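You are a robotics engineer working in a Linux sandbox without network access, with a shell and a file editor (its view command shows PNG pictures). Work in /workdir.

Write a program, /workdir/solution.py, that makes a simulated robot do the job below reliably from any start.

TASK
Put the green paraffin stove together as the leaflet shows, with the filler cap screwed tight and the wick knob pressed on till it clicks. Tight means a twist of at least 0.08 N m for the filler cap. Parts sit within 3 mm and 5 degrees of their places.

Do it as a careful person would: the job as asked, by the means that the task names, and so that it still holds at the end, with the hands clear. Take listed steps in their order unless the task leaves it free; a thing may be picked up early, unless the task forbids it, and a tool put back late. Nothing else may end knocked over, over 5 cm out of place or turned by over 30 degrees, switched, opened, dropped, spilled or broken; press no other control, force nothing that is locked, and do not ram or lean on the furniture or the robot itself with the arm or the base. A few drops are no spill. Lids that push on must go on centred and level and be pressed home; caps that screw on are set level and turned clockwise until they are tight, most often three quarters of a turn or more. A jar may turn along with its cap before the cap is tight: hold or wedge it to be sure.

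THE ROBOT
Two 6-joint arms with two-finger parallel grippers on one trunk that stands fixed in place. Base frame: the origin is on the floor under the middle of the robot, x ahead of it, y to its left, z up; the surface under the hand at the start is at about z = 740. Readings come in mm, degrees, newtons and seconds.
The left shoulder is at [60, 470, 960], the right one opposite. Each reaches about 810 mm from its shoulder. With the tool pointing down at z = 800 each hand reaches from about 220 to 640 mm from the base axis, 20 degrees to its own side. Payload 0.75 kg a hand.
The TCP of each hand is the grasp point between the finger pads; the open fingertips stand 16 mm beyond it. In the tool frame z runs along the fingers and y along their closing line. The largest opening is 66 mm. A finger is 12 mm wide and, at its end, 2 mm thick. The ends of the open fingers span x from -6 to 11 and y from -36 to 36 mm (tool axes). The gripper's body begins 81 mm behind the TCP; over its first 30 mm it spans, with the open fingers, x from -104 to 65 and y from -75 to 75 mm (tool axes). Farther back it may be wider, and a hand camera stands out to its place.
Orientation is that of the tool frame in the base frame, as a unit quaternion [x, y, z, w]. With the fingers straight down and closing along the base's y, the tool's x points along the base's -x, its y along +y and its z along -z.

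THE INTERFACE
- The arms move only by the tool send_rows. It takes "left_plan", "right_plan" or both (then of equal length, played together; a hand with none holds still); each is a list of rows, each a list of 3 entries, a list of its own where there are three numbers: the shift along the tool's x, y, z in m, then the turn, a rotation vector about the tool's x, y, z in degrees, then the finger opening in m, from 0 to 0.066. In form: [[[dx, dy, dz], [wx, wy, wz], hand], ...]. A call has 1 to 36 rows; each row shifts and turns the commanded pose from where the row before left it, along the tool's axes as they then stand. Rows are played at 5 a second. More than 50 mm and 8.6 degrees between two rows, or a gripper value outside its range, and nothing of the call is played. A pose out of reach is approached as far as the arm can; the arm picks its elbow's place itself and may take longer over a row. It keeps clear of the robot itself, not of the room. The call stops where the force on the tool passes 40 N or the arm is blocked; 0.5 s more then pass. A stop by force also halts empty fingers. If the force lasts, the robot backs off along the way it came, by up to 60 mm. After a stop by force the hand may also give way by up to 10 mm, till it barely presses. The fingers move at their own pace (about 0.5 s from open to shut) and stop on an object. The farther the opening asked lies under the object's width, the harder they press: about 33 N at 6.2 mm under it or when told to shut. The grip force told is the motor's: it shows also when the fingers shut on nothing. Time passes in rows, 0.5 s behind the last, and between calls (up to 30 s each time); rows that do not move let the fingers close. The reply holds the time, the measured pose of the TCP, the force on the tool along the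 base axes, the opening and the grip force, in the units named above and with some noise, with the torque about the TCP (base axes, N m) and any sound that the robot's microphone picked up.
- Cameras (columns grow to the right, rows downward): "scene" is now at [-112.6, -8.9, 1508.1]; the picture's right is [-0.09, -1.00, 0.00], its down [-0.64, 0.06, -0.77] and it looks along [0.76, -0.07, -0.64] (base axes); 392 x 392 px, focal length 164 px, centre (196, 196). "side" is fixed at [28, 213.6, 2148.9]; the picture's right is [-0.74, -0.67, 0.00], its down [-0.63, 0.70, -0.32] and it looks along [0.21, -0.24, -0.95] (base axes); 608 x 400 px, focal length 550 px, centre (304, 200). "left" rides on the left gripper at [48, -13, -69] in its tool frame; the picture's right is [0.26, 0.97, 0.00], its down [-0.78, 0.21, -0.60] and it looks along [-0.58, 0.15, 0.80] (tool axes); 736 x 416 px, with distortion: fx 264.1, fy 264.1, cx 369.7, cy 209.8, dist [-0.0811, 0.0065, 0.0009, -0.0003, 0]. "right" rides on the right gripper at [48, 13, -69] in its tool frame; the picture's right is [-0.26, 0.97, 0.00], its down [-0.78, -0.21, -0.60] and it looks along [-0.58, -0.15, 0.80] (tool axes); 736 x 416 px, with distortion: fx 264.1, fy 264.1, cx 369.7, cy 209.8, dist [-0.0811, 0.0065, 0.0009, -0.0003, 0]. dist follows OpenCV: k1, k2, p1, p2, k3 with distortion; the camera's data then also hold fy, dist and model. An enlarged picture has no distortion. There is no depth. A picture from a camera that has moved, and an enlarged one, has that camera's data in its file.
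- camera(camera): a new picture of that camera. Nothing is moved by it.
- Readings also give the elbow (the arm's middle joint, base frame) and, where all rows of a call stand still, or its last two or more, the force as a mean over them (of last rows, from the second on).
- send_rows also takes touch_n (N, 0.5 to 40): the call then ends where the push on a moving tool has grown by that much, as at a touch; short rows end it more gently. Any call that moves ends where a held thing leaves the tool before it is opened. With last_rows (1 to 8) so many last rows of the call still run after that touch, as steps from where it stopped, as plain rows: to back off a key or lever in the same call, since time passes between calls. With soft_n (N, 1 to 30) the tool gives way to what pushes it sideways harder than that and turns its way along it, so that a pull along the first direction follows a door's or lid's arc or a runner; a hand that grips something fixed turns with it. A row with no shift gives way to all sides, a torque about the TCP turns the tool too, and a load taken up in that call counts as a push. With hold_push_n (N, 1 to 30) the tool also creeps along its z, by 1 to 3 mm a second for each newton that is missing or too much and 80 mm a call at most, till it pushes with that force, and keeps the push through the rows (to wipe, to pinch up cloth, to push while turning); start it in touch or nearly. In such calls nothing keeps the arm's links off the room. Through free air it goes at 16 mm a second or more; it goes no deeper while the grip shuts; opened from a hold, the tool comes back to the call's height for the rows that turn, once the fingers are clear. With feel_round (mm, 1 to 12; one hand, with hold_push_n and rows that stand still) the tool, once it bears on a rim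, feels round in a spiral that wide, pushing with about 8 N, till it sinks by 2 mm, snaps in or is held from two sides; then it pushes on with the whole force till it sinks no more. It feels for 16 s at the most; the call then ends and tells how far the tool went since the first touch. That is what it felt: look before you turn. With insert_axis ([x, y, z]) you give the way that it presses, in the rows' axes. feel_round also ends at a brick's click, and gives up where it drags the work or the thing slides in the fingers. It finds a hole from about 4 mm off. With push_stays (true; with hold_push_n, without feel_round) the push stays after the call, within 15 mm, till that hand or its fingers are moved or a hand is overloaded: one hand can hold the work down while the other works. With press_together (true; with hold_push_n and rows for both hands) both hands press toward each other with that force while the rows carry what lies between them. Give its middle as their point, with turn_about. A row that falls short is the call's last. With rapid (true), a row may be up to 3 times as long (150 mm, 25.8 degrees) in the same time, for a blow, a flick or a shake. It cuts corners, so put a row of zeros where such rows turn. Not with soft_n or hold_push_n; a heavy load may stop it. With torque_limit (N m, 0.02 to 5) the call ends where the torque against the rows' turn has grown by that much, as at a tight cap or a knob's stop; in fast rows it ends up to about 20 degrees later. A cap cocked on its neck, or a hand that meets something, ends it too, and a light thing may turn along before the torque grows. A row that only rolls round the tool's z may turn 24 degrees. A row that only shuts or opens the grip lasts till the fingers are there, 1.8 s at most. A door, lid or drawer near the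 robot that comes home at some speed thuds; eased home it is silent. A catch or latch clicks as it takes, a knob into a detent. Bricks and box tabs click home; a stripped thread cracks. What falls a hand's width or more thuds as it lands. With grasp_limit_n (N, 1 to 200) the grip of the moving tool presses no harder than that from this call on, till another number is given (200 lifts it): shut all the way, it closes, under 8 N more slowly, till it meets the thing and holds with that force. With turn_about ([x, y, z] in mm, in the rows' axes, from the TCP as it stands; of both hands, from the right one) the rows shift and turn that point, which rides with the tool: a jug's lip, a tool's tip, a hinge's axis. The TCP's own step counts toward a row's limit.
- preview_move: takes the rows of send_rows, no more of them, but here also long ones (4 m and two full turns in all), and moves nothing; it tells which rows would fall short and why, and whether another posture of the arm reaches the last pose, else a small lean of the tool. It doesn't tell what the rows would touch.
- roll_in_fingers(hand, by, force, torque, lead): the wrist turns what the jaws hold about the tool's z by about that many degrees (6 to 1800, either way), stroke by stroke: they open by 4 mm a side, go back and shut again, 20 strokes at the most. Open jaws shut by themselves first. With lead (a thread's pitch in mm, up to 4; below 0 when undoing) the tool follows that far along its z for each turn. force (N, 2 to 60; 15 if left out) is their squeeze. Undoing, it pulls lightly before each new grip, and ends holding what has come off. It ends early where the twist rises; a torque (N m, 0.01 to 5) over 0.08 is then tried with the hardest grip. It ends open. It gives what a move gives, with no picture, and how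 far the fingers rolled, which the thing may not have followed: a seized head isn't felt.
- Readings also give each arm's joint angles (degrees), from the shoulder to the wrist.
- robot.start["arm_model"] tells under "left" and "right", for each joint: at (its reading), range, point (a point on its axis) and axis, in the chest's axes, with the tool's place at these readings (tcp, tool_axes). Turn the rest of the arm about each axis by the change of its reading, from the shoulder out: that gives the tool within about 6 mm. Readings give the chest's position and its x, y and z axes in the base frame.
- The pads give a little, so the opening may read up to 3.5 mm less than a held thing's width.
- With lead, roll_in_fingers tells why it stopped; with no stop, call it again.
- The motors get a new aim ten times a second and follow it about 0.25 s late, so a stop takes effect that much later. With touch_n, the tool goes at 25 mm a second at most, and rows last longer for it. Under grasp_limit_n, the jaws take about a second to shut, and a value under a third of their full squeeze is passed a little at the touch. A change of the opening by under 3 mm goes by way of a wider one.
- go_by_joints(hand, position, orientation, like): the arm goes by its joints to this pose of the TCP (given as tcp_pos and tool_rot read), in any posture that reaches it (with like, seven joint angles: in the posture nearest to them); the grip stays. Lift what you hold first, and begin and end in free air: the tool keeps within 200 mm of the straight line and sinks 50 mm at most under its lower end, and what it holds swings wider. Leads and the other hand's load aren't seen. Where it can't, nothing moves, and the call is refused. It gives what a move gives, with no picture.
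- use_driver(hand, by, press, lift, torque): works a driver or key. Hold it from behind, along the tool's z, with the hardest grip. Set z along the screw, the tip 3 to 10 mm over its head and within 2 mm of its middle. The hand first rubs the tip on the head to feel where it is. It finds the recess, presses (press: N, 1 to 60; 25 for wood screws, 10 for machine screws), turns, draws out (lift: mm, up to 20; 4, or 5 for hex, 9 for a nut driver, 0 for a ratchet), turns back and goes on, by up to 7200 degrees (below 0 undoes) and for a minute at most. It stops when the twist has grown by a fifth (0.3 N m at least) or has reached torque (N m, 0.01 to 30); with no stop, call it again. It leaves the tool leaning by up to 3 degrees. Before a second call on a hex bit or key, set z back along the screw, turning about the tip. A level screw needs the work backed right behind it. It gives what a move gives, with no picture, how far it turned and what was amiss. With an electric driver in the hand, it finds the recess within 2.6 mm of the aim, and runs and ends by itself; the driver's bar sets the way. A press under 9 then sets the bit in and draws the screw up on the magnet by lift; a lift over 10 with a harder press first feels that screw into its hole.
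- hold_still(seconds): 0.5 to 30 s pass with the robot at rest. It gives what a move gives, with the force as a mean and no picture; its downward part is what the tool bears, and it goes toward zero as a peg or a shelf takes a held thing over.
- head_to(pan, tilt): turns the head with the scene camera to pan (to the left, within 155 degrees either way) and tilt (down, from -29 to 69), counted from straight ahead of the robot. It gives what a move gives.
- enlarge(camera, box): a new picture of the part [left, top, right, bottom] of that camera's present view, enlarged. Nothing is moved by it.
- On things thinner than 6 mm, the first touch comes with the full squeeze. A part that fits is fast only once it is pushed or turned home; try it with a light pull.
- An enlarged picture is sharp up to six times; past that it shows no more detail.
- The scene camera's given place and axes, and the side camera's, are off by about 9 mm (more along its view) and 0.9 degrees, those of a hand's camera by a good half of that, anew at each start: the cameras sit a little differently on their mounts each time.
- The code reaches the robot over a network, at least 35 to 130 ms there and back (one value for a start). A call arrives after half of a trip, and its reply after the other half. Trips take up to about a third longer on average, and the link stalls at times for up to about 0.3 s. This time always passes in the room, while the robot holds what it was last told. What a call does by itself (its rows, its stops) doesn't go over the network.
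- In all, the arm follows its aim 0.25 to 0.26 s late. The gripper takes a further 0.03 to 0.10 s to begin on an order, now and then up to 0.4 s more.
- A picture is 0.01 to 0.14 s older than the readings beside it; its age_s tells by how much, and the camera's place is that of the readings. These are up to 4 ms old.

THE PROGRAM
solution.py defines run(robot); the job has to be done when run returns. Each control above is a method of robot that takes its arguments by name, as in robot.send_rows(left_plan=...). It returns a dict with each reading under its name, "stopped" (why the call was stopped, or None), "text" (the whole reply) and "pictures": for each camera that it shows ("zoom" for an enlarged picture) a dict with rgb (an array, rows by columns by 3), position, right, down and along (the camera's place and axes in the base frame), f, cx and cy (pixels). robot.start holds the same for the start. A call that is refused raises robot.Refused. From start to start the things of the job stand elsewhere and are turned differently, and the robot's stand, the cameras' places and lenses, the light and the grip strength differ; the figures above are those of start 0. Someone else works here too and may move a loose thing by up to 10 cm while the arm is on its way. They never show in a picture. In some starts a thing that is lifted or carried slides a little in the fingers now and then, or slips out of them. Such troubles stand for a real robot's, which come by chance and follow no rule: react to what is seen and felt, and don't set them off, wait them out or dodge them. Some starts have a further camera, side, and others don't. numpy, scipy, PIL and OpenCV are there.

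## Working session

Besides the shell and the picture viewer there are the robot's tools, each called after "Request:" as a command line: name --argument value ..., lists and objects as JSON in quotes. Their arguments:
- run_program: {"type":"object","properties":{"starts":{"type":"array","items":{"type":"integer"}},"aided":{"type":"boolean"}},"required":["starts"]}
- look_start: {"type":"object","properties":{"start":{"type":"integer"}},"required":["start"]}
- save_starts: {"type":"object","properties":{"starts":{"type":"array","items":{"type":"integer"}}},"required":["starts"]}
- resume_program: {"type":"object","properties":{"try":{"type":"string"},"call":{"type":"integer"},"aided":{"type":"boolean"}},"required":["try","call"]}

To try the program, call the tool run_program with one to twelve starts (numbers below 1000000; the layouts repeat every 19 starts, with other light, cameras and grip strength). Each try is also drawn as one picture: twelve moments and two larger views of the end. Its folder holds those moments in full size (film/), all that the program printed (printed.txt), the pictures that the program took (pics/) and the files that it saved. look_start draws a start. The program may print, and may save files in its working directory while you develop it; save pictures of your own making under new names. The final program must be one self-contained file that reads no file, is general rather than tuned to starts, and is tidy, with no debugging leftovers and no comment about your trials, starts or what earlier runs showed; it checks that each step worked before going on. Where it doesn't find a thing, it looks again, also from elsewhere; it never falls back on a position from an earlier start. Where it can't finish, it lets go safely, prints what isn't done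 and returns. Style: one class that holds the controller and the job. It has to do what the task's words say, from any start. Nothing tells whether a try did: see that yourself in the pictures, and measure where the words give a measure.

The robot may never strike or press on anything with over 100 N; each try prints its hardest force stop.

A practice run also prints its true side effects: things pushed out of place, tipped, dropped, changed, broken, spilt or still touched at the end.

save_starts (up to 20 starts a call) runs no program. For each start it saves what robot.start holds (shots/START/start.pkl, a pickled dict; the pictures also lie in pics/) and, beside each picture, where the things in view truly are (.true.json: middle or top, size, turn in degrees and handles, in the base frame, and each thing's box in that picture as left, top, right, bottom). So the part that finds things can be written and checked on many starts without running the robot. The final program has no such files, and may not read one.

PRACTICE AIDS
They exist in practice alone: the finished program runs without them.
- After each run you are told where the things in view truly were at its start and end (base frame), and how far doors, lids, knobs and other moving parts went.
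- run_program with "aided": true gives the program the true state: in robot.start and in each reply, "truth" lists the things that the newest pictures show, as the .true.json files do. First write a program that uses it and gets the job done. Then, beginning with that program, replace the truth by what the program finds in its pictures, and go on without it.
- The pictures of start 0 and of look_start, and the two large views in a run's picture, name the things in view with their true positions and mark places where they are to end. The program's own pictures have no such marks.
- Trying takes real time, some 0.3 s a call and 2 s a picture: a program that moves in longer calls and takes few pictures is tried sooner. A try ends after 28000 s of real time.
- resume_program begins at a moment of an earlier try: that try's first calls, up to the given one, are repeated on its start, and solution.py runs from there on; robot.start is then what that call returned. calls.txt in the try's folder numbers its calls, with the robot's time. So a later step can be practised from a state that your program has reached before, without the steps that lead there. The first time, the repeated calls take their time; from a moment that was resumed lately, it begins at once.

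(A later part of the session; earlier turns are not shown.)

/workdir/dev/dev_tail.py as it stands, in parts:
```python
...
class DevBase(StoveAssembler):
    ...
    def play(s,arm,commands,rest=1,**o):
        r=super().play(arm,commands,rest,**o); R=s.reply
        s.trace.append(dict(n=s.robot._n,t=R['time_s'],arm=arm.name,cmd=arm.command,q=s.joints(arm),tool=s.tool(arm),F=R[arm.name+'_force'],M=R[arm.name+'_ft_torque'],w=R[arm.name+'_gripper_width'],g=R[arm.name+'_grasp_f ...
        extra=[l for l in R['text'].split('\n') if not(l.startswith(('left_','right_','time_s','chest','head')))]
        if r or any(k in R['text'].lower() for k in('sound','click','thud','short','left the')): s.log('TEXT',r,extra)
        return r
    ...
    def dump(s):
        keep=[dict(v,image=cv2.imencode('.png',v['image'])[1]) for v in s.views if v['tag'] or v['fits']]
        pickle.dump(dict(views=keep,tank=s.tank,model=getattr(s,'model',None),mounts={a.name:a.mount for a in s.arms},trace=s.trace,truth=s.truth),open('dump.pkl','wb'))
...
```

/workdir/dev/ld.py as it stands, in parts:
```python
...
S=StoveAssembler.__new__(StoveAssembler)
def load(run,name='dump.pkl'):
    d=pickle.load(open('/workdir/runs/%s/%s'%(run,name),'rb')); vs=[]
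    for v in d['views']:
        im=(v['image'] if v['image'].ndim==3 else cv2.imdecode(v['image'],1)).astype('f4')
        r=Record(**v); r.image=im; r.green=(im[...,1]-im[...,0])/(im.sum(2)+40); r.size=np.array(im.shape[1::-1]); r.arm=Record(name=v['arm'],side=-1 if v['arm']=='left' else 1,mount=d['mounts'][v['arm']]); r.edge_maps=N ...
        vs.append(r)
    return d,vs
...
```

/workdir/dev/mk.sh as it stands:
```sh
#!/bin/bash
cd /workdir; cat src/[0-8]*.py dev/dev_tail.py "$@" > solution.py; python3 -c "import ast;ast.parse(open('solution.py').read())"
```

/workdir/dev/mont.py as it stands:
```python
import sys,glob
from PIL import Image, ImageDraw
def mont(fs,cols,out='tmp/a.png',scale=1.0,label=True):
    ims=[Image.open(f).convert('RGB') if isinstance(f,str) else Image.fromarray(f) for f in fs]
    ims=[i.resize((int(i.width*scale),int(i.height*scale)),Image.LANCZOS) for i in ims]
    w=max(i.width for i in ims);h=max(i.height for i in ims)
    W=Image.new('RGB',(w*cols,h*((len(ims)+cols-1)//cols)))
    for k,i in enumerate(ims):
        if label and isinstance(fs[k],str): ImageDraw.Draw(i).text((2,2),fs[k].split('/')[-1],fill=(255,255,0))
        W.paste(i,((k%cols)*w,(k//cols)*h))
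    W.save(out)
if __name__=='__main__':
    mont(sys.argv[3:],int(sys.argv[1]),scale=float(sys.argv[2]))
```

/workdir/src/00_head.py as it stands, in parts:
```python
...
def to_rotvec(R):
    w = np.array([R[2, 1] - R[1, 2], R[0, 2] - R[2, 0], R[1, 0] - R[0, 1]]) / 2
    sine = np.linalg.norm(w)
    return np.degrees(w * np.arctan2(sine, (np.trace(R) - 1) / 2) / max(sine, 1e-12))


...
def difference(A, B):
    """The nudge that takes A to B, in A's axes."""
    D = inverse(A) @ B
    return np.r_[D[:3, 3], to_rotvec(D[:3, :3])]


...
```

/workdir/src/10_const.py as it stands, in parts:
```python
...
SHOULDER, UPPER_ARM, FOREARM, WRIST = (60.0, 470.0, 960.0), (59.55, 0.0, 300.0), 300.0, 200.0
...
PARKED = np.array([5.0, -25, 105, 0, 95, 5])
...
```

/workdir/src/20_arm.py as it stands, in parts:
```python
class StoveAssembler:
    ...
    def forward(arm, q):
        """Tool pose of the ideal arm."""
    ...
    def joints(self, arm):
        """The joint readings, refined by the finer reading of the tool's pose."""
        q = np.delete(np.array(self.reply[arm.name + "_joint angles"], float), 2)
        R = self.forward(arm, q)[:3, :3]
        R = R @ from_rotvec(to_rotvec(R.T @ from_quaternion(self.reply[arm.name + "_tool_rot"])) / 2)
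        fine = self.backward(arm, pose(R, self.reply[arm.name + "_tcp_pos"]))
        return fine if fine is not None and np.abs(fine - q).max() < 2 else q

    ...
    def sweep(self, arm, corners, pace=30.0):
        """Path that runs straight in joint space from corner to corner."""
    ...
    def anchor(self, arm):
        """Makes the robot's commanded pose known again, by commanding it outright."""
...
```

View /workdir/tmp/a.png

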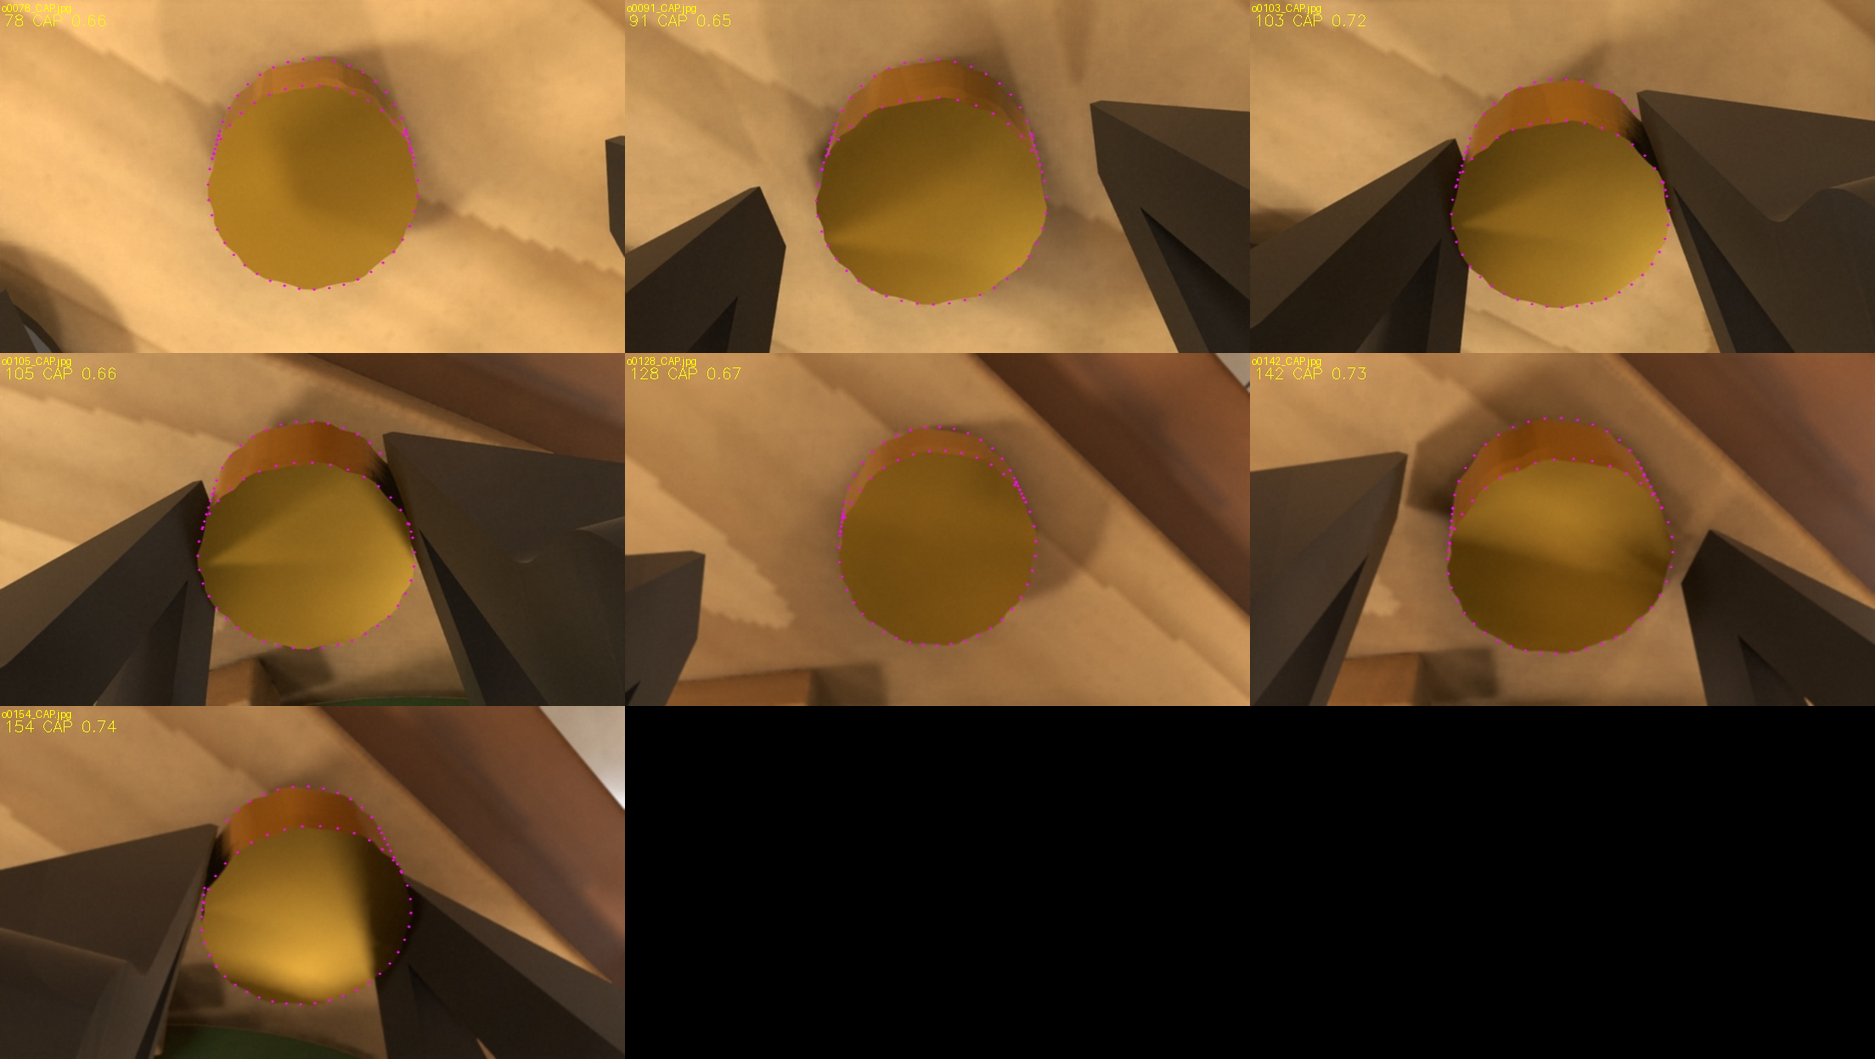

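```bash
cd /workdir; cat > dev/fr1.py <<'E'
exec(open('dev/ld.py').read())
def mkarm(name):
    side=-1 if name=='left' else 1
    return Record(name=name,side=side,shoulder=np.array(SHOULDER)*[1,-side,1],offsets=np.zeros(6),base=np.eye(4))
def jac(arm,q):
    T=S.forward(arm,q); J=[]
    for e in np.eye(6)*1e-3:
        B=S.forward(arm,q+e); J.append(np.r_[(B-T)[:3,3]/1000,np.radians(to_rotvec(B[:3,:3]@T[:3,:3].T))]/np.radians(1e-3))
    return np.array(J).T
def gfeat(q):
    a,b=np.radians(q[1]),np.radians(q[1]+q[2]-90); q4,q5=np.radians(q[3:5])
    tz=np.cos(b)*np.cos(q5)-np.sin(b)*np.sin(q5)*np.cos(q4)
    return dict(u=(59.55*np.cos(a)+300*np.sin(a))/300,f=np.cos(b),t=tz)
if __name__=='__main__':
  d=pickle.load(open('runs/010_start3/dump.pkl','rb'))
  for name in('left','right'):
    arm=mkarm(name); tr=[t for t in d['trace'] if t['arm']==name]
    tau=np.array([jac(arm,t['q']).T@np.r_[t['F'],t['M']] for t in tr]); lag=np.array([t['q']-t['cmd'] for t in tr]); G=np.array([list(gfeat(t['q']).values()) for t in tr])
    for j in range(6):
        A=np.c_[tau[:,j],np.ones(len(tr))]
        if j in(1,2,4): A=np.c_[A,G]
        c,*_=np.linalg.lstsq(A,lag[:,j],rcond=None); print(name,j+1,'lag=',c,'res',np.std(A@c-lag[:,j]).round(3),'tau range',tau[:,j].min().round(2),tau[:,j].max().round(2),'std lag',lag[:,j].std().round(2))
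    if name=='right':
        for a,b,ta in list(zip(tr,tr[1:],tau[1:]))[-48:]: print(b['n'],'dcmd',b['cmd']-a['cmd'],'dq',b['q']-a['q'],'lag',b['q']-b['cmd'],'tau',ta)
E
python3 dev/fr1.py | cut -c1-200
```

```text
left 1 lag= [ 0.03 -0.01] res 0.225 tau range -2.1 2.8 std lag 0.23
left 2 lag= [  0.27  16.57  -0.7  -16.06  -1.91] res 0.86 tau range -7.87 3.55 std lag 1.15
left 3 lag= [ 0.12 -3.08 -0.02  3.54  0.29] res 0.332 tau range -5.63 4.84 std lag 0.54
left 4 lag= [-0.19  0.17] res 0.332 tau range -0.79 0.48 std lag 0.33
left 5 lag= [-0.06  1.67  0.09 -1.64  0.24] res 0.343 tau range -3.47 4.59 std lag 0.4
left 6 lag= [ 1.56 -0.1 ] res 0.327 tau range -0.15 0.14 std lag 0.34
right 1 lag= [0.04 0.13] res 0.22 tau range -2.13 3.51 std lag 0.22
right 2 lag= [ 0.27 -0.09  0.47  1.28  0.25] res 0.957 tau range -6.62 3.48 std lag 1.11
right 3 lag= [ 0.09  0.71  0.1  -0.47 -0.4 ] res 0.418 tau range -5.1 5.59 std lag 0.51
right 4 lag= [ 0.32 -0.06] res 0.224 tau range -0.4 0.47 std lag 0.23
right 5 lag= [-0.01  0.74  0.19 -0.81  0.47] res 0.338 tau range -5.19 4.44 std lag 0.35
right 6 lag= [0.92 0.1 ] res 0.252 tau range -0.13 0.1 std lag 0.26
65 dcmd [-12.8   -9.04  18.39  -1.48 -30.35   0.42] dq [-12.56  -7.09  18.15  -1.57 -30.02   0.43] lag [ 0.33  2.77  0.2  -0.13  0.26  0.16] tau [-0.34 -1.06 -5.1   0.01 -4.19 -0.02]
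67 dcmd [-40.16 -63.4   51.55  -2.98  16.92   3.61] dq [-40.09 -64.93  50.97  -2.7   16.69   3.45] lag [ 0.4   1.24 -0.38  0.16  0.04  0.01] tau [ 0.15  0.05 -2.66  0.12 -1.99  0.03]
77 dcmd [ 42.31  57.61 -13.84   4.14 -37.75  -7.45] dq [ 41.72  56.38 -12.27   3.91 -37.83  -7.32] lag [-0.19  0.02  1.19 -0.07 -0.04  0.14] tau [-0.41  0.73  3.74 -0.34  2.54 -0.05]
79 dcmd [0. 0. 0. 0. 0. 0.] dq [ 0.15  0.15 -0.23  0.18 -0.02 -0.24] lag [-0.04  0.17  0.96  0.1  -0.06 -0.11] tau [ 0.26  0.95  4.   -0.09  2.42 -0.02]
80 dcmd [-0.09  2.03  1.69 -0.29 -2.61  0.33] dq [ 0.02  2.02  0.88 -0.34 -2.11  0.29] lag [ 0.08  0.16  0.15  0.05  0.44 -0.14] tau [-0.01 -1.79 -1.21  0.11  0.1   0.05]
81 dcmd [-0.15  1.51 -0.33 -0.06 -2.45  0.24] dq [ 0.    1.36  0.16 -0.19 -2.69  0.51] lag [ 0.23  0.01  0.63 -0.08  0.2   0.12] tau [ 0.08 -0.97  0.06  0.08  0.61  0.  ]
82 dcmd [-0.11 -1.4  -0.32  0.29  0.68 -0.42] dq [-0.12  0.07 -0.48  0.33  0.65 -0.41] lag [ 0.21  1.48  0.48 -0.04  0.17  0.13] tau [ 0.78  1.53  2.07  0.13  0.76 -0.03]
83 dcmd [ 0.06 -0.5   0.95 -0.42 -0.49  0.27] dq [-0.03  0.02  0.18 -0.16 -0.07 -0.09] lag [ 0.13  1.99 -0.29  0.22  0.58 -0.23] tau [-0.07 -0.39 -2.95  0.19 -1.66  0.09]
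84 dcmd [ 0.12 -0.51 -0.11 -0.01 -0.34  0.18] dq [ 0.05 -0.27  0.51 -0.18 -0.94  0.7 ] lag [ 0.06  2.23  0.33  0.04 -0.01  0.28] tau [-0.19 -0.29 -4.22  0.07 -2.54  0.  ]
85 dcmd [-0.01 -0.24 -0.53  0.43  0.83 -0.52] dq [ 0.04 -0.1  -0.31 -0.01  1.02 -0.17] lag [ 0.11  2.37  0.55 -0.4   0.17  0.63] tau [-0.15  2.79  2.23 -0.13  0.28 -0.01]
86 dcmd [-0.05 -0.14 -0.22  0.19 -0.49 -0.35] dq [-0.   -0.09 -0.38  0.26  0.05 -0.51] lag [ 0.16  2.42  0.4  -0.33  0.71  0.46] tau [ 0.1   1.86 -0.19 -0.   -0.6  -0.  ]
87 dcmd [-0.04 -0.05  0.87 -0.32 -0.47  0.84] dq [-0.01 -0.3   0.58  0.11 -0.73  0.12] lag [ 0.19  2.17  0.11  0.11  0.45 -0.26] tau [ 0.41  0.49 -3.59  0.23 -2.39  0.02]
88 dcmd [-0.03  2.84 -0.63 -0.28  0.96  0.05] dq [ 0.02  0.65 -0.03 -0.27  0.73  0.37] lag [ 0.24 -0.02  0.71  0.12  0.23  0.06] tau [0.31 0.78 3.85 0.07 2.15 0.02]
89 dcmd [-0.03  0.96 -0.1   0.14 -1.12 -0.31] dq [-0.06  1.21 -0.3   0.07 -0.75 -0.23] lag [0.21 0.23 0.51 0.06 0.59 0.14] tau [ 0.43 -0.13  2.33  0.04  1.88  0.  ]
90 dcmd [ 0.03 -0.49  0.61  0.04 -1.44 -0.14] dq [-0.04  0.02  0.15  0.   -1.54 -0.26] lag [0.14 0.74 0.04 0.02 0.49 0.02] tau [-0.41 -1.15 -1.6  -0.16 -0.45 -0.02]
92 dcmd [ 0.17  1.39  0.09  0.05 -0.33  0.4 ] dq [ 0.07  0.75  0.08 -0.08 -0.44  0.58] lag [ 0.04  0.1   0.03 -0.11  0.38  0.2 ] tau [-0.3  -2.28 -1.71 -0.19 -0.16 -0.09]
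93 dcmd [-0.02 -1.4  -0.15  0.17  0.57 -0.42] dq [ 0.04  0.03  0.02  0.05  0.21 -0.32] lag [ 0.1   1.53  0.21 -0.23  0.02  0.3 ] tau [ 0.13  0.27 -0.86  0.08 -0.77  0.  ]
94 dcmd [-0.06 -0.55 -0.13  0.05 -0.25 -0.09] dq [-0.03 -0.04  0.23  0.1  -0.41 -0.24] lag [ 0.13  2.04  0.56 -0.18 -0.14  0.15] tau [ 0.11 -0.22 -3.71  0.07 -2.21 -0.04]
95 dcmd [-0.02 -0.51 -0.3  -0.17  0.41  0.51] dq [-0.01 -0.3   0.02 -0.01  0.23  0.07] lag [ 0.15  2.26  0.88 -0.02 -0.32 -0.28] tau [ 0.58  2.3   0.69  0.04 -0.44 -0.08]
96 dcmd [-0.01 -0.21 -0.32 -0.1   0.08  0.08] dq [ 0.01 -0.13 -0.41 -0.01  0.54  0.19] lag [ 0.17  2.34  0.79  0.07  0.13 -0.17] tau [ 0.2   2.7   1.12 -0.02 -0.32 -0.03]
97 dcmd [-0.03 -0.08  0.74 -0.06 -0.57 -0.39] dq [ 0.02 -0.23  0.03 -0.12 -0.33 -0.26] lag [ 0.22  2.19  0.08  0.01  0.37 -0.05] tau [ 0.24  0.42 -2.92  0.04 -1.86 -0.02]
98 dcmd [-0.05  2.76  0.22  0.23 -0.13  0.32] dq [-0.06  0.45  0.49  0.11 -0.46  0.45] lag [ 0.21 -0.12  0.35 -0.11  0.04  0.08] tau [ 0.38 -1.92 -1.32  0.1  -0.2  -0.03]
99 dcmd [0. 0. 0. 0. 0. 0.] dq [-0.22  0.17  0.11 -0.01 -0.05 -0.22] lag [-0.01  0.05  0.46 -0.12 -0.01 -0.14] tau [-0.18 -1.7   0.62 -0.16  0.8  -0.05]
100 dcmd [ 0.   -1.5  -0.03 -0.    0.84  0.  ] dq [-0.    0.02 -0.09  0.02  0.84 -0.  ] lag [-0.01  1.57  0.39 -0.1  -0.01 -0.14] tau [ 0.06 -0.01 -2.42  0.03 -1.45 -0.03]
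101 dcmd [ 0.01 -1.16  0.1  -0.06  0.61  0.01] dq [ 0.02 -0.2  -0.03 -0.01  0.84  0.04] lag [ 0.    2.53  0.26 -0.04  0.22 -0.11] tau [-0.34  2.51  0.59 -0.13 -0.7   0.  ]
102 dcmd [-0.04 -1.51 -0.01 -0.03  0.62 -0.11] dq [-0.02 -1.51  0.02 -0.21  0.58  0.18] lag [ 0.02  2.53  0.29 -0.22  0.18  0.18] tau [-0.03  2.39  0.03 -0.02 -1.01 -0.  ]
104 dcmd [ 14.89  13.67 -22.21   0.19  11.95  27.22] dq [ 14.93  11.61 -22.39   0.38  11.94  27.14] lag [ 0.05  0.47  0.1  -0.03  0.17  0.1 ] tau [-0.37 -2.26 -1.96 -0.08 -0.42 -0.01]
106 dcmd [-0.21  1.33 -0.37 -0.22 -1.04 -0.33] dq [-0.02  1.28 -0.07  0.   -0.62 -0.17] lag [0.24 0.42 0.4  0.19 0.6  0.26] tau [ 0.5  -0.28  3.24  0.07  2.84  0.01]
107 dcmd [-0.25 -0.95 -0.25 -0.19 -1.32 -0.27] dq [-0.2  -0.04 -0.22 -0.5  -1.27 -0.26] lag [ 0.28  1.34  0.44 -0.13  0.65  0.27] tau [0.25 1.48 2.79 0.08 1.83 0.04]
108 dcmd [-0.04 -0.15 -0.01  0.42 -0.28 -0.01] dq [ 0.03 -0.03  0.05  0.4  -0.51  0.05] lag [ 0.35  1.45  0.5  -0.15  0.41  0.33] tau [ 0.12  1.12  1.44 -0.06  0.89 -0.05]
109 dcmd [-0.07 -0.11 -0.06 -0.21  0.89 -0.06] dq [-0.16  0.02 -0.09  0.09  0.05 -0.23] lag [ 0.26  1.58  0.47  0.15 -0.43  0.16] tau [-0.21  0.26 -0.95 -0.02 -1.05  0.01]
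110 dcmd [ 0.33 -0.13  0.19 -0.21  0.19  0.54] dq [-0.01 -0.03  0.05 -0.29  0.37  0.32] lag [-0.07  1.68  0.34  0.07 -0.25 -0.06] tau [-0.69 -1.07 -3.53 -0.11 -2.47  0.01]
111 dcmd [ 0.14 -0.1  -0.02  0.4  -0.68 -0.42] dq [ 0.11 -0.01  0.07  0.19 -0.05 -0.27] lag [-0.1   1.77  0.42 -0.14  0.38  0.1 ] tau [-0.75  1.19  0.36 -0.36 -0.2  -0.01]
112 dcmd [-0.04 -0.09 -0.09 -0.17 -0.13  0.34] dq [ 0.1   0.01 -0.08 -0.09 -0.21  0.17] lag [ 0.04  1.88  0.43 -0.05  0.29 -0.07] tau [-0.69  0.02 -1.84 -0.26 -1.29 -0.03]
113 dcmd [-0.19 -0.11 -0.01  0.07  0.37 -0.18] dq [-0.02 -0.01  0.05  0.04  0.19 -0.03] lag [ 0.21  1.98  0.48 -0.09  0.11  0.07] tau [ 0.15  1.58  0.56  0.11 -0.36  0.04]
114 dcmd [-0.1  -0.1  -0.05 -0.01 -0.2  -0.06] dq [-0.01 -0.06  0.04 -0.09 -0.08  0.01] lag [ 0.3   2.02  0.58 -0.17  0.23  0.14] tau [-0.26  2.82  3.24 -0.08  1.29  0.03]
115 dcmd [-0.09  3.01 -0.06  0.11 -0.69 -0.06] dq [-0.08  0.28 -0.1   0.14 -0.04 -0.21] lag [ 0.31 -0.71  0.54 -0.14  0.89 -0.01] tau [ 0.05 -3.95  2.21  0.04  3.51 -0.08]
116 dcmd [-0.    0.13  0.    0.   -0.13 -0.  ] dq [-0.02  0.05 -0.1   0.05 -0.04 -0.04] lag [ 0.29 -0.79  0.44 -0.1   0.98 -0.05] tau [ 0.26 -5.89  0.07  0.2   2.68 -0.11]
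117 dcmd [ 0.17 -0.43  0.17  0.    0.77  0.  ] dq [ 0.02 -0.    0.   -0.04 -0.1   0.14] lag [ 0.14 -0.36  0.27 -0.14  0.11  0.09] tau [ 0.04 -5.5  -2.2   0.08  0.36 -0.07]
118 dcmd [0. 0. 0. 0. 0. 0.] dq [-0.42  0.03 -0.06 -0.36  0.62 -0.5 ] lag [-0.28 -0.34  0.22 -0.5   0.73 -0.4 ] tau [-1.29 -6.62 -1.8  -0.24  1.26 -0.13]
119 dcmd [ 0.08 -1.81 -0.04  0.08  1.4   0.07] dq [ 0.25 -0.08  0.08  0.52  0.62  0.52] lag [-0.11  1.4   0.34 -0.07 -0.05  0.05] tau [-0.44  1.04  0.88 -0.29  0.06 -0.06]
120 dcmd [-0.24 -0.91 -0.15 -0.63  0.43 -0.54] dq [ 0.01 -0.02 -0.34 -0.45  0.76 -0.31] lag [0.14 2.3  0.15 0.12 0.27 0.28] tau [0.11 2.12 2.39 0.06 0.83 0.05]
121 dcmd [-0.02 -1.38  0.54  0.5  -0.07  0.02] dq [-0.01 -0.66  0.05  0.29  0.09 -0.11] lag [ 0.15  3.01 -0.34 -0.09  0.43  0.14] tau [-0.45  1.15 -1.73 -0.19 -2.01 -0.02]
122 dcmd [ 0.2  -1.19  0.01 -0.11  0.96  0.54] dq [ 0.04 -1.5   0.56  0.    0.43  0.51] lag [-0.01  2.71  0.22  0.02 -0.1   0.11] tau [-0.57 -0.13 -4.04 -0.15 -3.16 -0.05]
123 dcmd [ 0.2  -0.16 -0.74  0.1   0.46 -0.34] dq [ 0.18 -0.21 -0.53  0.03  0.65 -0.19] lag [-0.03  2.65  0.43 -0.04  0.09  0.25] tau [-0.76 -0.02 -3.12 -0.18 -2.35 -0.  ]
124 dcmd [ 0.01 -1.48 -1.04 -0.01  4.21  0.04] dq [ 0.08 -1.29 -1.22 -0.04  4.48  0.01] lag [ 0.05  2.85  0.26 -0.07  0.36  0.22] tau [ 0.44  3.48  1.82  0.08 -0.26 -0.01]
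125 dcmd [0. 0. 0. 0. 0. 0.] dq [ 0.05 -0.29 -0.06 -0.03 -0.19  0.14] lag [ 0.1   2.56  0.2  -0.1   0.17  0.36] tau [-0.2   0.69 -2.41  0.01 -2.15 -0.02]
126 dcmd [-56.73 -67.88  35.96  -4.04  25.74 -20.13] dq [-55.49 -69.3   35.28  -4.14  25.68 -19.35] lag [ 1.34  1.13 -0.49 -0.21  0.1   1.14] tau [ 0.22  0.01 -2.58  0.22 -1.94  0.01]
```

```bash
cd /workdir; cat > dev/e3.py <<'E'
def run(robot):
    s=DevBase(robot); L=[]
    def both(paths,rest,tag):
        plans={}
        for a,path in zip(s.arms,paths):
            P=[s.forward(a,q) for q in [a.command]+list(path)]
            rows=[[(d[:3]/1000).tolist(),d[3:].tolist(),.066] for d in (difference(A,B) for A,B in zip(P,P[1:]))]+[[[0,0,0],[0,0,0],.066]]*rest
            plans[a.name+'_plan']=rows
            if len(path): a.command=path[-1]
        s.reply=R=robot.send_rows(**plans)
        L.append(dict(tag=tag,t=R['time_s'],real=time.time(),arms=[dict(cmd=a.command,q=s.joints(a),raw=np.delete(R[a.name+'_joint angles'],2),p=R[a.name+'_tcp_pos'],rot=R[a.name+'_tool_rot'],F=R[a.name+'_force'],M=R[a.name+'_ft_torque']) for a in s.arms]))
    def move(d,n,rest,tag): both([[a.command+np.array(d)*(k+1)/n for k in range(n)] for a in s.arms],rest,tag)
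    for a,q in zip(s.arms,([0,15,85,0,80,0],[0,50,40,0,85,0])):
        s.anchor(a); s.play(a,s.sweep(a,[a.command,PARKED,np.array(q,float)]))
    for k in range(2): both([[],[]],1,'rest')
    st=np.array([.1,.35,.18,.15,.15,.15])
    for sg in(1,-1,1):
        for k in range(11):
            move(sg*st,1,0,'stair'); both([[],[]],1,'creep')
    for n,amp in((2,3),(6,3),(2,1),(1,4)):
        for sg in(-1,1):
            move(sg*amp*np.array([.6,1,1,1,-1,1])*(1.5 if amp>1 else 3)/(2 if n==1 else 1),n,0,'move%d'%n)
            both([[],[]],1,'creep'); both([[],[]],4,'creep')
    pickle.dump(L,open('L.pkl','wb'))
E
dev/mk.sh dev/e3.py
```

```text
(no output)
```

Request:
run_program --starts '[3]' --aided true

```text
start 3: the program crashed; ended at 87 s after 91 calls; force stops 0; side effects: none; picture: runs/011_start3/film.png
truly, at the start (base frame, mm): narrow burner sleeve middle [570.0, 147.0, 791.0], turned 177.0 degrees; wide burner sleeve middle [307.0, 249.0, 789.0], turned 1.0 degrees; flame spreader middle [429.0, -161.0, 764.0], turned 108.0 degrees; heat shield middle [567.0, -140.0, 791.0], turned 171.0 degrees; stove post middle [330.0, -245.0, 808.0], turned -90.0 degrees; stove post middle [385.0, -245.0, 808.0], turned -90.0 degrees; stove post middle [440.0, -245.0, 808.0], turned -90.0 degrees; pot support middle [509.0, 374.0, 763.0], turned -56.0 degrees; filler cap middle [360.0, -129.0, 759.0], turned 96.0 degrees; wick knob middle [521.0, -236.0, 761.0], turned 94.0 degrees; stove tank middle [425.0, 70.0, 796.0], turned -90.0 degrees; stove work board middle [445.0, 70.0, 756.0], turned -90.0 degrees
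truly, at the end (base frame, mm): narrow burner sleeve middle [570.0, 147.0, 791.0], turned 177.0 degrees; wide burner sleeve middle [307.0, 249.0, 789.0], turned 1.0 degrees; flame spreader middle [429.0, -161.0, 764.0], turned 108.0 degrees; heat shield middle [567.0, -140.0, 791.0], turned 171.0 degrees; stove post middle [330.0, -245.0, 808.0], turned -90.0 degrees; stove post middle [385.0, -245.0, 808.0], turned -90.0 degrees; stove post middle [440.0, -245.0, 808.0], turned -90.0 degrees; pot support middle [509.0, 374.0, 763.0], turned -56.0 degrees; filler cap middle [360.0, -129.0, 759.0], turned 96.0 degrees; wick knob middle [521.0, -236.0, 761.0], turned 94.0 degrees; stove tank middle [425.0, 70.0, 796.0], turned -90.0 degrees; stove work board middle [445.0, 70.0, 756.0], turned -90.0 degrees
Traceback (most recent call last):
  File "solution.py", line 1163, in run
    move(sg*amp*np.array([.6,1,1,1,-1,1])*(1.5 if amp>1 else 3)/(2 if n==1 else 1),n,0,'move%d'%n)
    ~~~~^^^^^^^^^^^^^^^^^^^^^^^^^^^^^^^^^^^^^^^^^^^^^^^^^^^^^^^^^^^^^^^^^^^^^^^^^^^^^^^^^^^^^^^^^^
  File "solution.py", line 1153, in move
    def move(d,n,rest,tag): both([[a.command+np.array(d)*(k+1)/n for k in range(n)] for a in s.arms],rest,tag)
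                            ~~~~^^^^^^^^^^^^^^^^^^^^^^^^^^^^^^^^^^^^^^^^^^^^^^^^^^^^^^^^^^^^^^^^^^^^^^^^^^^^^^
  File "solution.py", line 1151, in both
    s.reply=R=robot.send_rows(**plans)
              ~~~~~~~~~~~~~~~^^^^^^^^^
Refused: row 1 steps farther than a row can; nothing moved
```

```bash
cd /workdir; python3 - <<'E'
import pickle,numpy as np
np.set_printoptions(precision=2,suppress=True,linewidth=200,sign=' ',floatmode='fixed')
L=pickle.load(open('runs/011_start3/L.pkl','rb')); print(L[-1]['t']-L[0]['t'],L[-1]['real']-L[0]['real'])
k=1; c0=L[0]['arms'][k]['cmd']
for e in L:
    a=e['arms'][k]; print(e['tag'][:5],'%5.1f'%e['t'],a['cmd']-c0,a['raw']-c0,a['q']-c0)
E
```

```text
Traceback (most recent call last):
  File "<stdin>", line 3, in <module>
FileNotFoundError: [Errno 2] No such file or directory: 'runs/011_start3/L.pkl'
```

```bash
cd /workdir; sed -i 's/((2,3),(6,3),(2,1),(1,4))/((2,3),(6,3),(2,1))/; s/^    def move(d,n/        pickle.dump(L,open("L.pkl","wb"))\n    def move(d,n/' dev/e3.py; dev/mk.sh dev/e3.py; head -c 600 runs/011_start3/calls.txt; uptime
```

```text
1 0.8 s go_by_joints
2 5.8 s send_rows
3 6.6 s go_by_joints
4 11.9 s send_rows
5 12.7 s send_rows
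6 13.5 s send_rows
7 14.5 s send_rows
8 15.2 s send_rows
9 16.0 s send_rows
10 16.8 s send_rows
11 17.8 s send_rows
12 18.5 s send_rows
13 19.3 s send_rows
14 20.1 s send_rows
15 20.9 s send_rows
16 21.7 s send_rows
17 22.4 s send_rows
18 23.2 s send_rows
19 24.0 s send_rows
20 24.8 s send_rows
21 25.5 s send_rows
22 26.3 s send_rows
23 27.1 s send_rows
24 27.9 s send_rows
25 28.6 s send_rows
26 29.4 s send_rows
27 30.2 s send_rows
28 30.9 s send_rows
29 31.7 s send_rows
30 32.5 s send_rows
31 33. 17:45:16 up  2:17,  0 users,  load average: 0.00, 0.00, 0.00
```

Request:
run_program --starts '[3]' --aided true

```text
start 3: the program ran to its end; ended at 87 s after 90 calls; force stops 0; side effects: none; picture: runs/012_start3/film.png
truly, at the start (base frame, mm): narrow burner sleeve middle [570.0, 147.0, 791.0], turned 177.0 degrees; wide burner sleeve middle [307.0, 249.0, 789.0], turned 1.0 degrees; flame spreader middle [429.0, -161.0, 764.0], turned 108.0 degrees; heat shield middle [567.0, -140.0, 791.0], turned 171.0 degrees; stove post middle [330.0, -245.0, 808.0], turned -90.0 degrees; stove post middle [385.0, -245.0, 808.0], turned -90.0 degrees; stove post middle [440.0, -245.0, 808.0], turned -90.0 degrees; pot support middle [509.0, 374.0, 763.0], turned -56.0 degrees; filler cap middle [360.0, -129.0, 759.0], turned 96.0 degrees; wick knob middle [521.0, -236.0, 761.0], turned 94.0 degrees; stove tank middle [425.0, 70.0, 796.0], turned -90.0 degrees; stove work board middle [445.0, 70.0, 756.0], turned -90.0 degrees
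truly, at the end (base frame, mm): narrow burner sleeve middle [570.0, 147.0, 791.0], turned 177.0 degrees; wide burner sleeve middle [307.0, 249.0, 789.0], turned 1.0 degrees; flame spreader middle [429.0, -161.0, 764.0], turned 108.0 degrees; heat shield middle [567.0, -140.0, 791.0], turned 171.0 degrees; stove post middle [330.0, -245.0, 808.0], turned -90.0 degrees; stove post middle [385.0, -245.0, 808.0], turned -90.0 degrees; stove post middle [440.0, -245.0, 808.0], turned -90.0 degrees; pot support middle [509.0, 374.0, 763.0], turned -56.0 degrees; filler cap middle [360.0, -129.0, 759.0], turned 96.0 degrees; wick knob middle [521.0, -236.0, 761.0], turned 94.0 degrees; stove tank middle [425.0, 70.0, 796.0], turned -90.0 degrees; stove work board middle [445.0, 70.0, 756.0], turned -90.0 degrees
```

```bash
cd /workdir; python3 - <<'E'
import pickle,numpy as np
np.set_printoptions(precision=2,suppress=True,linewidth=200,sign=' ',floatmode='fixed')
L=pickle.load(open('runs/012_start3/L.pkl','rb')); print(L[-1]['t']-L[0]['t'],L[-1]['real']-L[0]['real'])
k=1; c0=L[0]['arms'][k]['cmd']
for e in L[:46]+L[66:]:
    a=e['arms'][k]; print(e['tag'][:5],'%5.1f'%e['t'],(a['cmd']-c0)[1:2],'rawlag',np.round(a['raw']-a['cmd'],2),a['q']-a['cmd'])
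E
```

```text
74.0 156.2059679031372
rest  12.8 [ 0.00] rawlag [ 0.30  0.60  0.60  0.10  0.30  0.10] [ 0.24  0.58  0.55  0.10  0.29  0.08]
rest  13.6 [ 0.00] rawlag [ 0.30  0.60  0.60  0.10  0.20  0.10] [ 0.24  0.59  0.53  0.10  0.25  0.08]
stair  14.3 [ 0.35] rawlag [ 0.10  0.55  0.52 -0.05 -0.15 -0.05] [ 0.15  0.52  0.53 -0.05 -0.15 -0.01]
creep  15.1 [ 0.35] rawlag [ 0.10  0.55  0.52 -0.05 -0.15 -0.05] [ 0.15  0.52  0.53 -0.05 -0.15 -0.01]
stair  15.9 [ 0.70] rawlag [ 0.10  0.20  0.34 -0.20 -0.30 -0.20] [ 0.06  0.10  0.55 -0.20 -0.42 -0.20]
creep  16.6 [ 0.70] rawlag [ 0.10  0.20  0.44 -0.20 -0.30 -0.20] [ 0.06  0.20  0.38 -0.20 -0.26 -0.20]
stair  17.5 [ 1.05] rawlag [-0.00  0.55  0.26  0.05 -0.15 -0.25] [-0.04  0.42  0.50  0.03 -0.26 -0.25]
creep  18.3 [ 1.05] rawlag [-0.00  0.65  0.26  0.05 -0.05 -0.25] [ 0.00  0.61  0.30  0.02 -0.08 -0.21]
stair  19.2 [ 1.40] rawlag [ 0.00  0.70  0.18 -0.20  0.10  0.10] [ 0.06  0.76  0.06 -0.18  0.18  0.17]
creep  20.0 [ 1.40] rawlag [ 0.00  0.70  0.28 -0.10 -0.00  0.10] [ 0.06  0.70  0.34 -0.13 -0.04  0.11]
stair  20.7 [ 1.75] rawlag [ 0.00  0.35  0.40 -0.25 -0.15 -0.05] [-0.05  0.38  0.31 -0.28 -0.16 -0.04]
creep  21.5 [ 1.75] rawlag [ 0.00  0.35  0.40 -0.25 -0.25 -0.05] [-0.04  0.36  0.40 -0.28 -0.23 -0.03]
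stair  22.3 [ 2.10] rawlag [-0.10  0.40  0.22  0.00 -0.30 -0.20] [-0.15  0.31  0.32  0.01 -0.36 -0.27]
creep  23.1 [ 2.10] rawlag [-0.10  0.40  0.32  0.00 -0.30 -0.20] [-0.14  0.42  0.17  0.01 -0.21 -0.20]
stair  23.8 [ 2.45] rawlag [-0.10  0.15  0.84 -0.15 -0.55 -0.25] [-0.18  0.11  0.92 -0.14 -0.58 -0.29]
creep  24.6 [ 2.45] rawlag [-0.10  0.25  0.84 -0.15 -0.55 -0.25] [-0.16  0.28  0.76 -0.14 -0.48 -0.27]
stair  25.4 [ 2.80] rawlag [-0.10  0.20  0.66 -0.30 -0.40 -0.30] [-0.09  0.23  0.61 -0.34 -0.32 -0.25]
creep  26.1 [ 2.80] rawlag [-0.10  0.20  0.66 -0.30 -0.40 -0.30] [-0.08  0.20  0.70 -0.34 -0.39 -0.24]
stair  27.0 [ 3.15] rawlag [-0.20  0.15  0.58 -0.05 -0.45 -0.05] [-0.19  0.21  0.47 -0.06 -0.42 -0.05]
creep  27.8 [ 3.15] rawlag [-0.20  0.15  0.88 -0.05 -0.45  0.05] [-0.20  0.23  0.71 -0.05 -0.37  0.05]
stair  28.8 [ 3.50] rawlag [-0.10 -0.00  1.00 -0.20 -0.60  0.00] [-0.16 -0.01  0.89 -0.20 -0.51 -0.01]
creep  29.5 [ 3.50] rawlag [-0.10 -0.00  1.20 -0.20 -0.60  0.00] [-0.13 -0.01  1.15 -0.19 -0.55  0.02]
stair  30.3 [ 3.85] rawlag [-0.20 -0.05  1.12 -0.05 -0.55 -0.05] [-0.21  0.07  0.90 -0.07 -0.47 -0.08]
creep  31.1 [ 3.85] rawlag [-0.20  0.05  1.12  0.05 -0.55 -0.05] [-0.23  0.07  0.94  0.04 -0.47 -0.05]
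stair  31.9 [ 3.50] rawlag [-0.10  0.60  0.90  0.00 -0.00  0.20] [-0.11  0.66  0.71 -0.02  0.12  0.19]
creep  32.7 [ 3.50] rawlag [-0.10  0.60  0.90  0.00 -0.00  0.20] [-0.10  0.67  0.71 -0.02  0.12  0.20]
stair  33.5 [ 3.15] rawlag [ 0.00  0.95  1.08  0.05  0.05  0.05] [-0.00  1.06  0.80  0.07  0.21  0.08]
creep  34.2 [ 3.15] rawlag [ 0.00  0.95  1.08  0.05  0.05  0.05] [ 0.03  1.02  0.85  0.02  0.14  0.11]
stair  35.1 [ 2.80] rawlag [ 0.10  1.30  0.46  0.20  0.10  0.10] [ 0.07  1.16  0.75  0.21 -0.07  0.15]
creep  35.9 [ 2.80] rawlag [ 0.10  1.30  0.46  0.20  0.10  0.10] [ 0.06  1.20  0.68  0.21 -0.04  0.14]
stair  36.6 [ 2.45] rawlag [ 0.20  1.65  0.64  0.05 -0.15  0.15] [ 0.14  1.61  0.69  0.03 -0.15  0.18]
creep  37.4 [ 2.45] rawlag [ 0.10  1.65  0.64 -0.05 -0.15  0.15] [ 0.14  1.65  0.62 -0.01 -0.11  0.23]
stair  38.3 [ 2.10] rawlag [ 0.10  2.00  0.42  0.10  0.10  0.00] [ 0.06  2.06  0.33  0.13  0.18  0.05]
creep  39.1 [ 2.10] rawlag [ 0.10  2.00  0.42  0.10  0.10  0.00] [ 0.05  1.98  0.46  0.13  0.07  0.04]
stair  39.9 [ 1.75] rawlag [ 0.10  2.35  0.60 -0.05  0.15  0.05] [ 0.14  2.25  0.73 -0.04  0.11  0.13]
creep  40.6 [ 1.75] rawlag [ 0.10  2.35  0.60 -0.05  0.15  0.05] [ 0.13  2.24  0.68 -0.05  0.12  0.12]
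stair  41.4 [ 1.40] rawlag [ 0.10  2.70  0.48  0.20  0.30  0.00] [ 0.09  2.82  0.12  0.15  0.57  0.03]
creep  42.1 [ 1.40] rawlag [ 0.10  2.60  0.48  0.20  0.30  0.00] [ 0.08  2.70  0.27  0.15  0.43  0.02]
stair  42.9 [ 1.05] rawlag [ 0.10  2.95  0.46  0.15  0.35  0.05] [ 0.14  2.97  0.43  0.14  0.36  0.08]
creep  43.7 [ 1.05] rawlag [ 0.10  2.95  0.36  0.15  0.35  0.05] [ 0.13  2.93  0.42  0.14  0.31  0.12]
stair  44.5 [ 0.70] rawlag [ 0.20  3.10  0.24  0.10  0.40  0.10] [ 0.21  3.10  0.21  0.07  0.37  0.15]
creep  45.2 [ 0.70] rawlag [ 0.20  2.90  0.24  0.10  0.30  0.10] [ 0.17  2.98  0.18  0.13  0.27  0.11]
stair  46.0 [ 0.35] rawlag [ 0.20  3.05  0.42  0.15  0.15  0.15] [ 0.19  3.18  0.09  0.17  0.30  0.18]
creep  46.8 [ 0.35] rawlag [ 0.20  2.95  0.42  0.15  0.05  0.15] [ 0.19  2.87  0.51  0.17  0.03  0.18]
stair  47.6 [ 0.00] rawlag [ 0.10  3.00  0.60  0.20  0.10  0.10] [ 0.08  2.98  0.47  0.21  0.21  0.08]
creep  48.4 [ 0.00] rawlag [ 0.10  2.90  0.60  0.20  0.10  0.10] [ 0.07  2.87  0.63  0.21  0.06  0.12]
stair  65.4 [ 3.85] rawlag [-0.20  0.95  0.12  0.05  0.15 -0.25] [-0.16  0.87  0.16  0.05  0.15 -0.19]
creep  66.2 [ 3.85] rawlag [-0.20  0.95  0.12  0.05  0.15 -0.25] [-0.15  0.87  0.16  0.05  0.16 -0.18]
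move2  67.3 [-0.65] rawlag [ 0.30  2.75  1.12  0.25 -0.35  0.45] [ 0.27  2.77  1.08  0.26 -0.32  0.45]
creep  68.0 [-0.65] rawlag [ 0.30  2.65  1.12  0.25 -0.35  0.45] [ 0.26  2.65  1.11  0.21 -0.35  0.44]
creep  69.4 [-0.65] rawlag [ 0.30  2.65  1.12  0.25 -0.35  0.35] [ 0.24  2.65  1.06  0.21 -0.29  0.37]
move2  70.4 [ 3.85] rawlag [ 0.00 -0.35  2.12 -0.25 -1.25 -0.15] [ 0.01 -0.35  1.95 -0.23 -1.16 -0.13]
creep  71.2 [ 3.85] rawlag [ 0.10 -0.25  2.32 -0.25 -1.45 -0.05] [ 0.05 -0.28  2.40 -0.22 -1.52 -0.04]
creep  72.5 [ 3.85] rawlag [ 0.10 -0.15  2.32 -0.25 -1.45 -0.05] [ 0.06 -0.21  2.31 -0.22 -1.45 -0.02]
move6  74.3 [-0.65] rawlag [ 0.30  2.35  2.12  0.35 -0.85  0.55] [ 0.29  2.48  1.77  0.32 -0.67  0.58]
creep  75.1 [-0.65] rawlag [ 0.30  2.35  2.02  0.35 -0.85  0.55] [ 0.25  2.29  1.98  0.32 -0.80  0.55]
creep  76.5 [-0.65] rawlag [ 0.20  2.25  1.92  0.35 -0.75  0.55] [ 0.23  2.18  2.05  0.32 -0.86  0.58]
move6  78.5 [ 3.85] rawlag [-0.40  0.85 -0.38 -0.05  0.65 -0.25] [-0.37  0.82 -0.46 -0.07  0.66 -0.23]
creep  79.2 [ 3.85] rawlag [-0.40  0.85 -0.28 -0.05  0.55 -0.25] [-0.35  0.93 -0.51 -0.07  0.67 -0.21]
creep  80.6 [ 3.85] rawlag [-0.40  0.85 -0.28 -0.05  0.55 -0.25] [-0.33  0.87 -0.32 -0.07  0.53 -0.19]
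move2  81.5 [ 0.85] rawlag [ 0.10  3.15  0.72  0.25 -0.25 -0.05] [ 0.09  3.12  0.67  0.26 -0.18 -0.04]
creep  82.3 [ 0.85] rawlag [ 0.10  3.05  0.62  0.25 -0.15 -0.15] [ 0.07  3.03  0.67  0.26 -0.20 -0.11]
creep  83.7 [ 0.85] rawlag [ 0.10  3.05  0.52  0.25 -0.05 -0.15] [ 0.04  3.01  0.55  0.26 -0.12 -0.14]
move2  84.7 [ 3.85] rawlag [-0.10  0.35  0.02 -0.25  0.35 -0.05] [-0.12  0.34  0.00 -0.23  0.37 -0.09]
creep  85.4 [ 3.85] rawlag [-0.10  0.45  0.02 -0.25  0.35  0.05] [-0.07  0.42  0.09 -0.22  0.30  0.01]
creep  86.8 [ 3.85] rawlag [-0.10  0.45  0.12 -0.25  0.35  0.05] [-0.05  0.50  0.02 -0.22  0.41  0.03]
```

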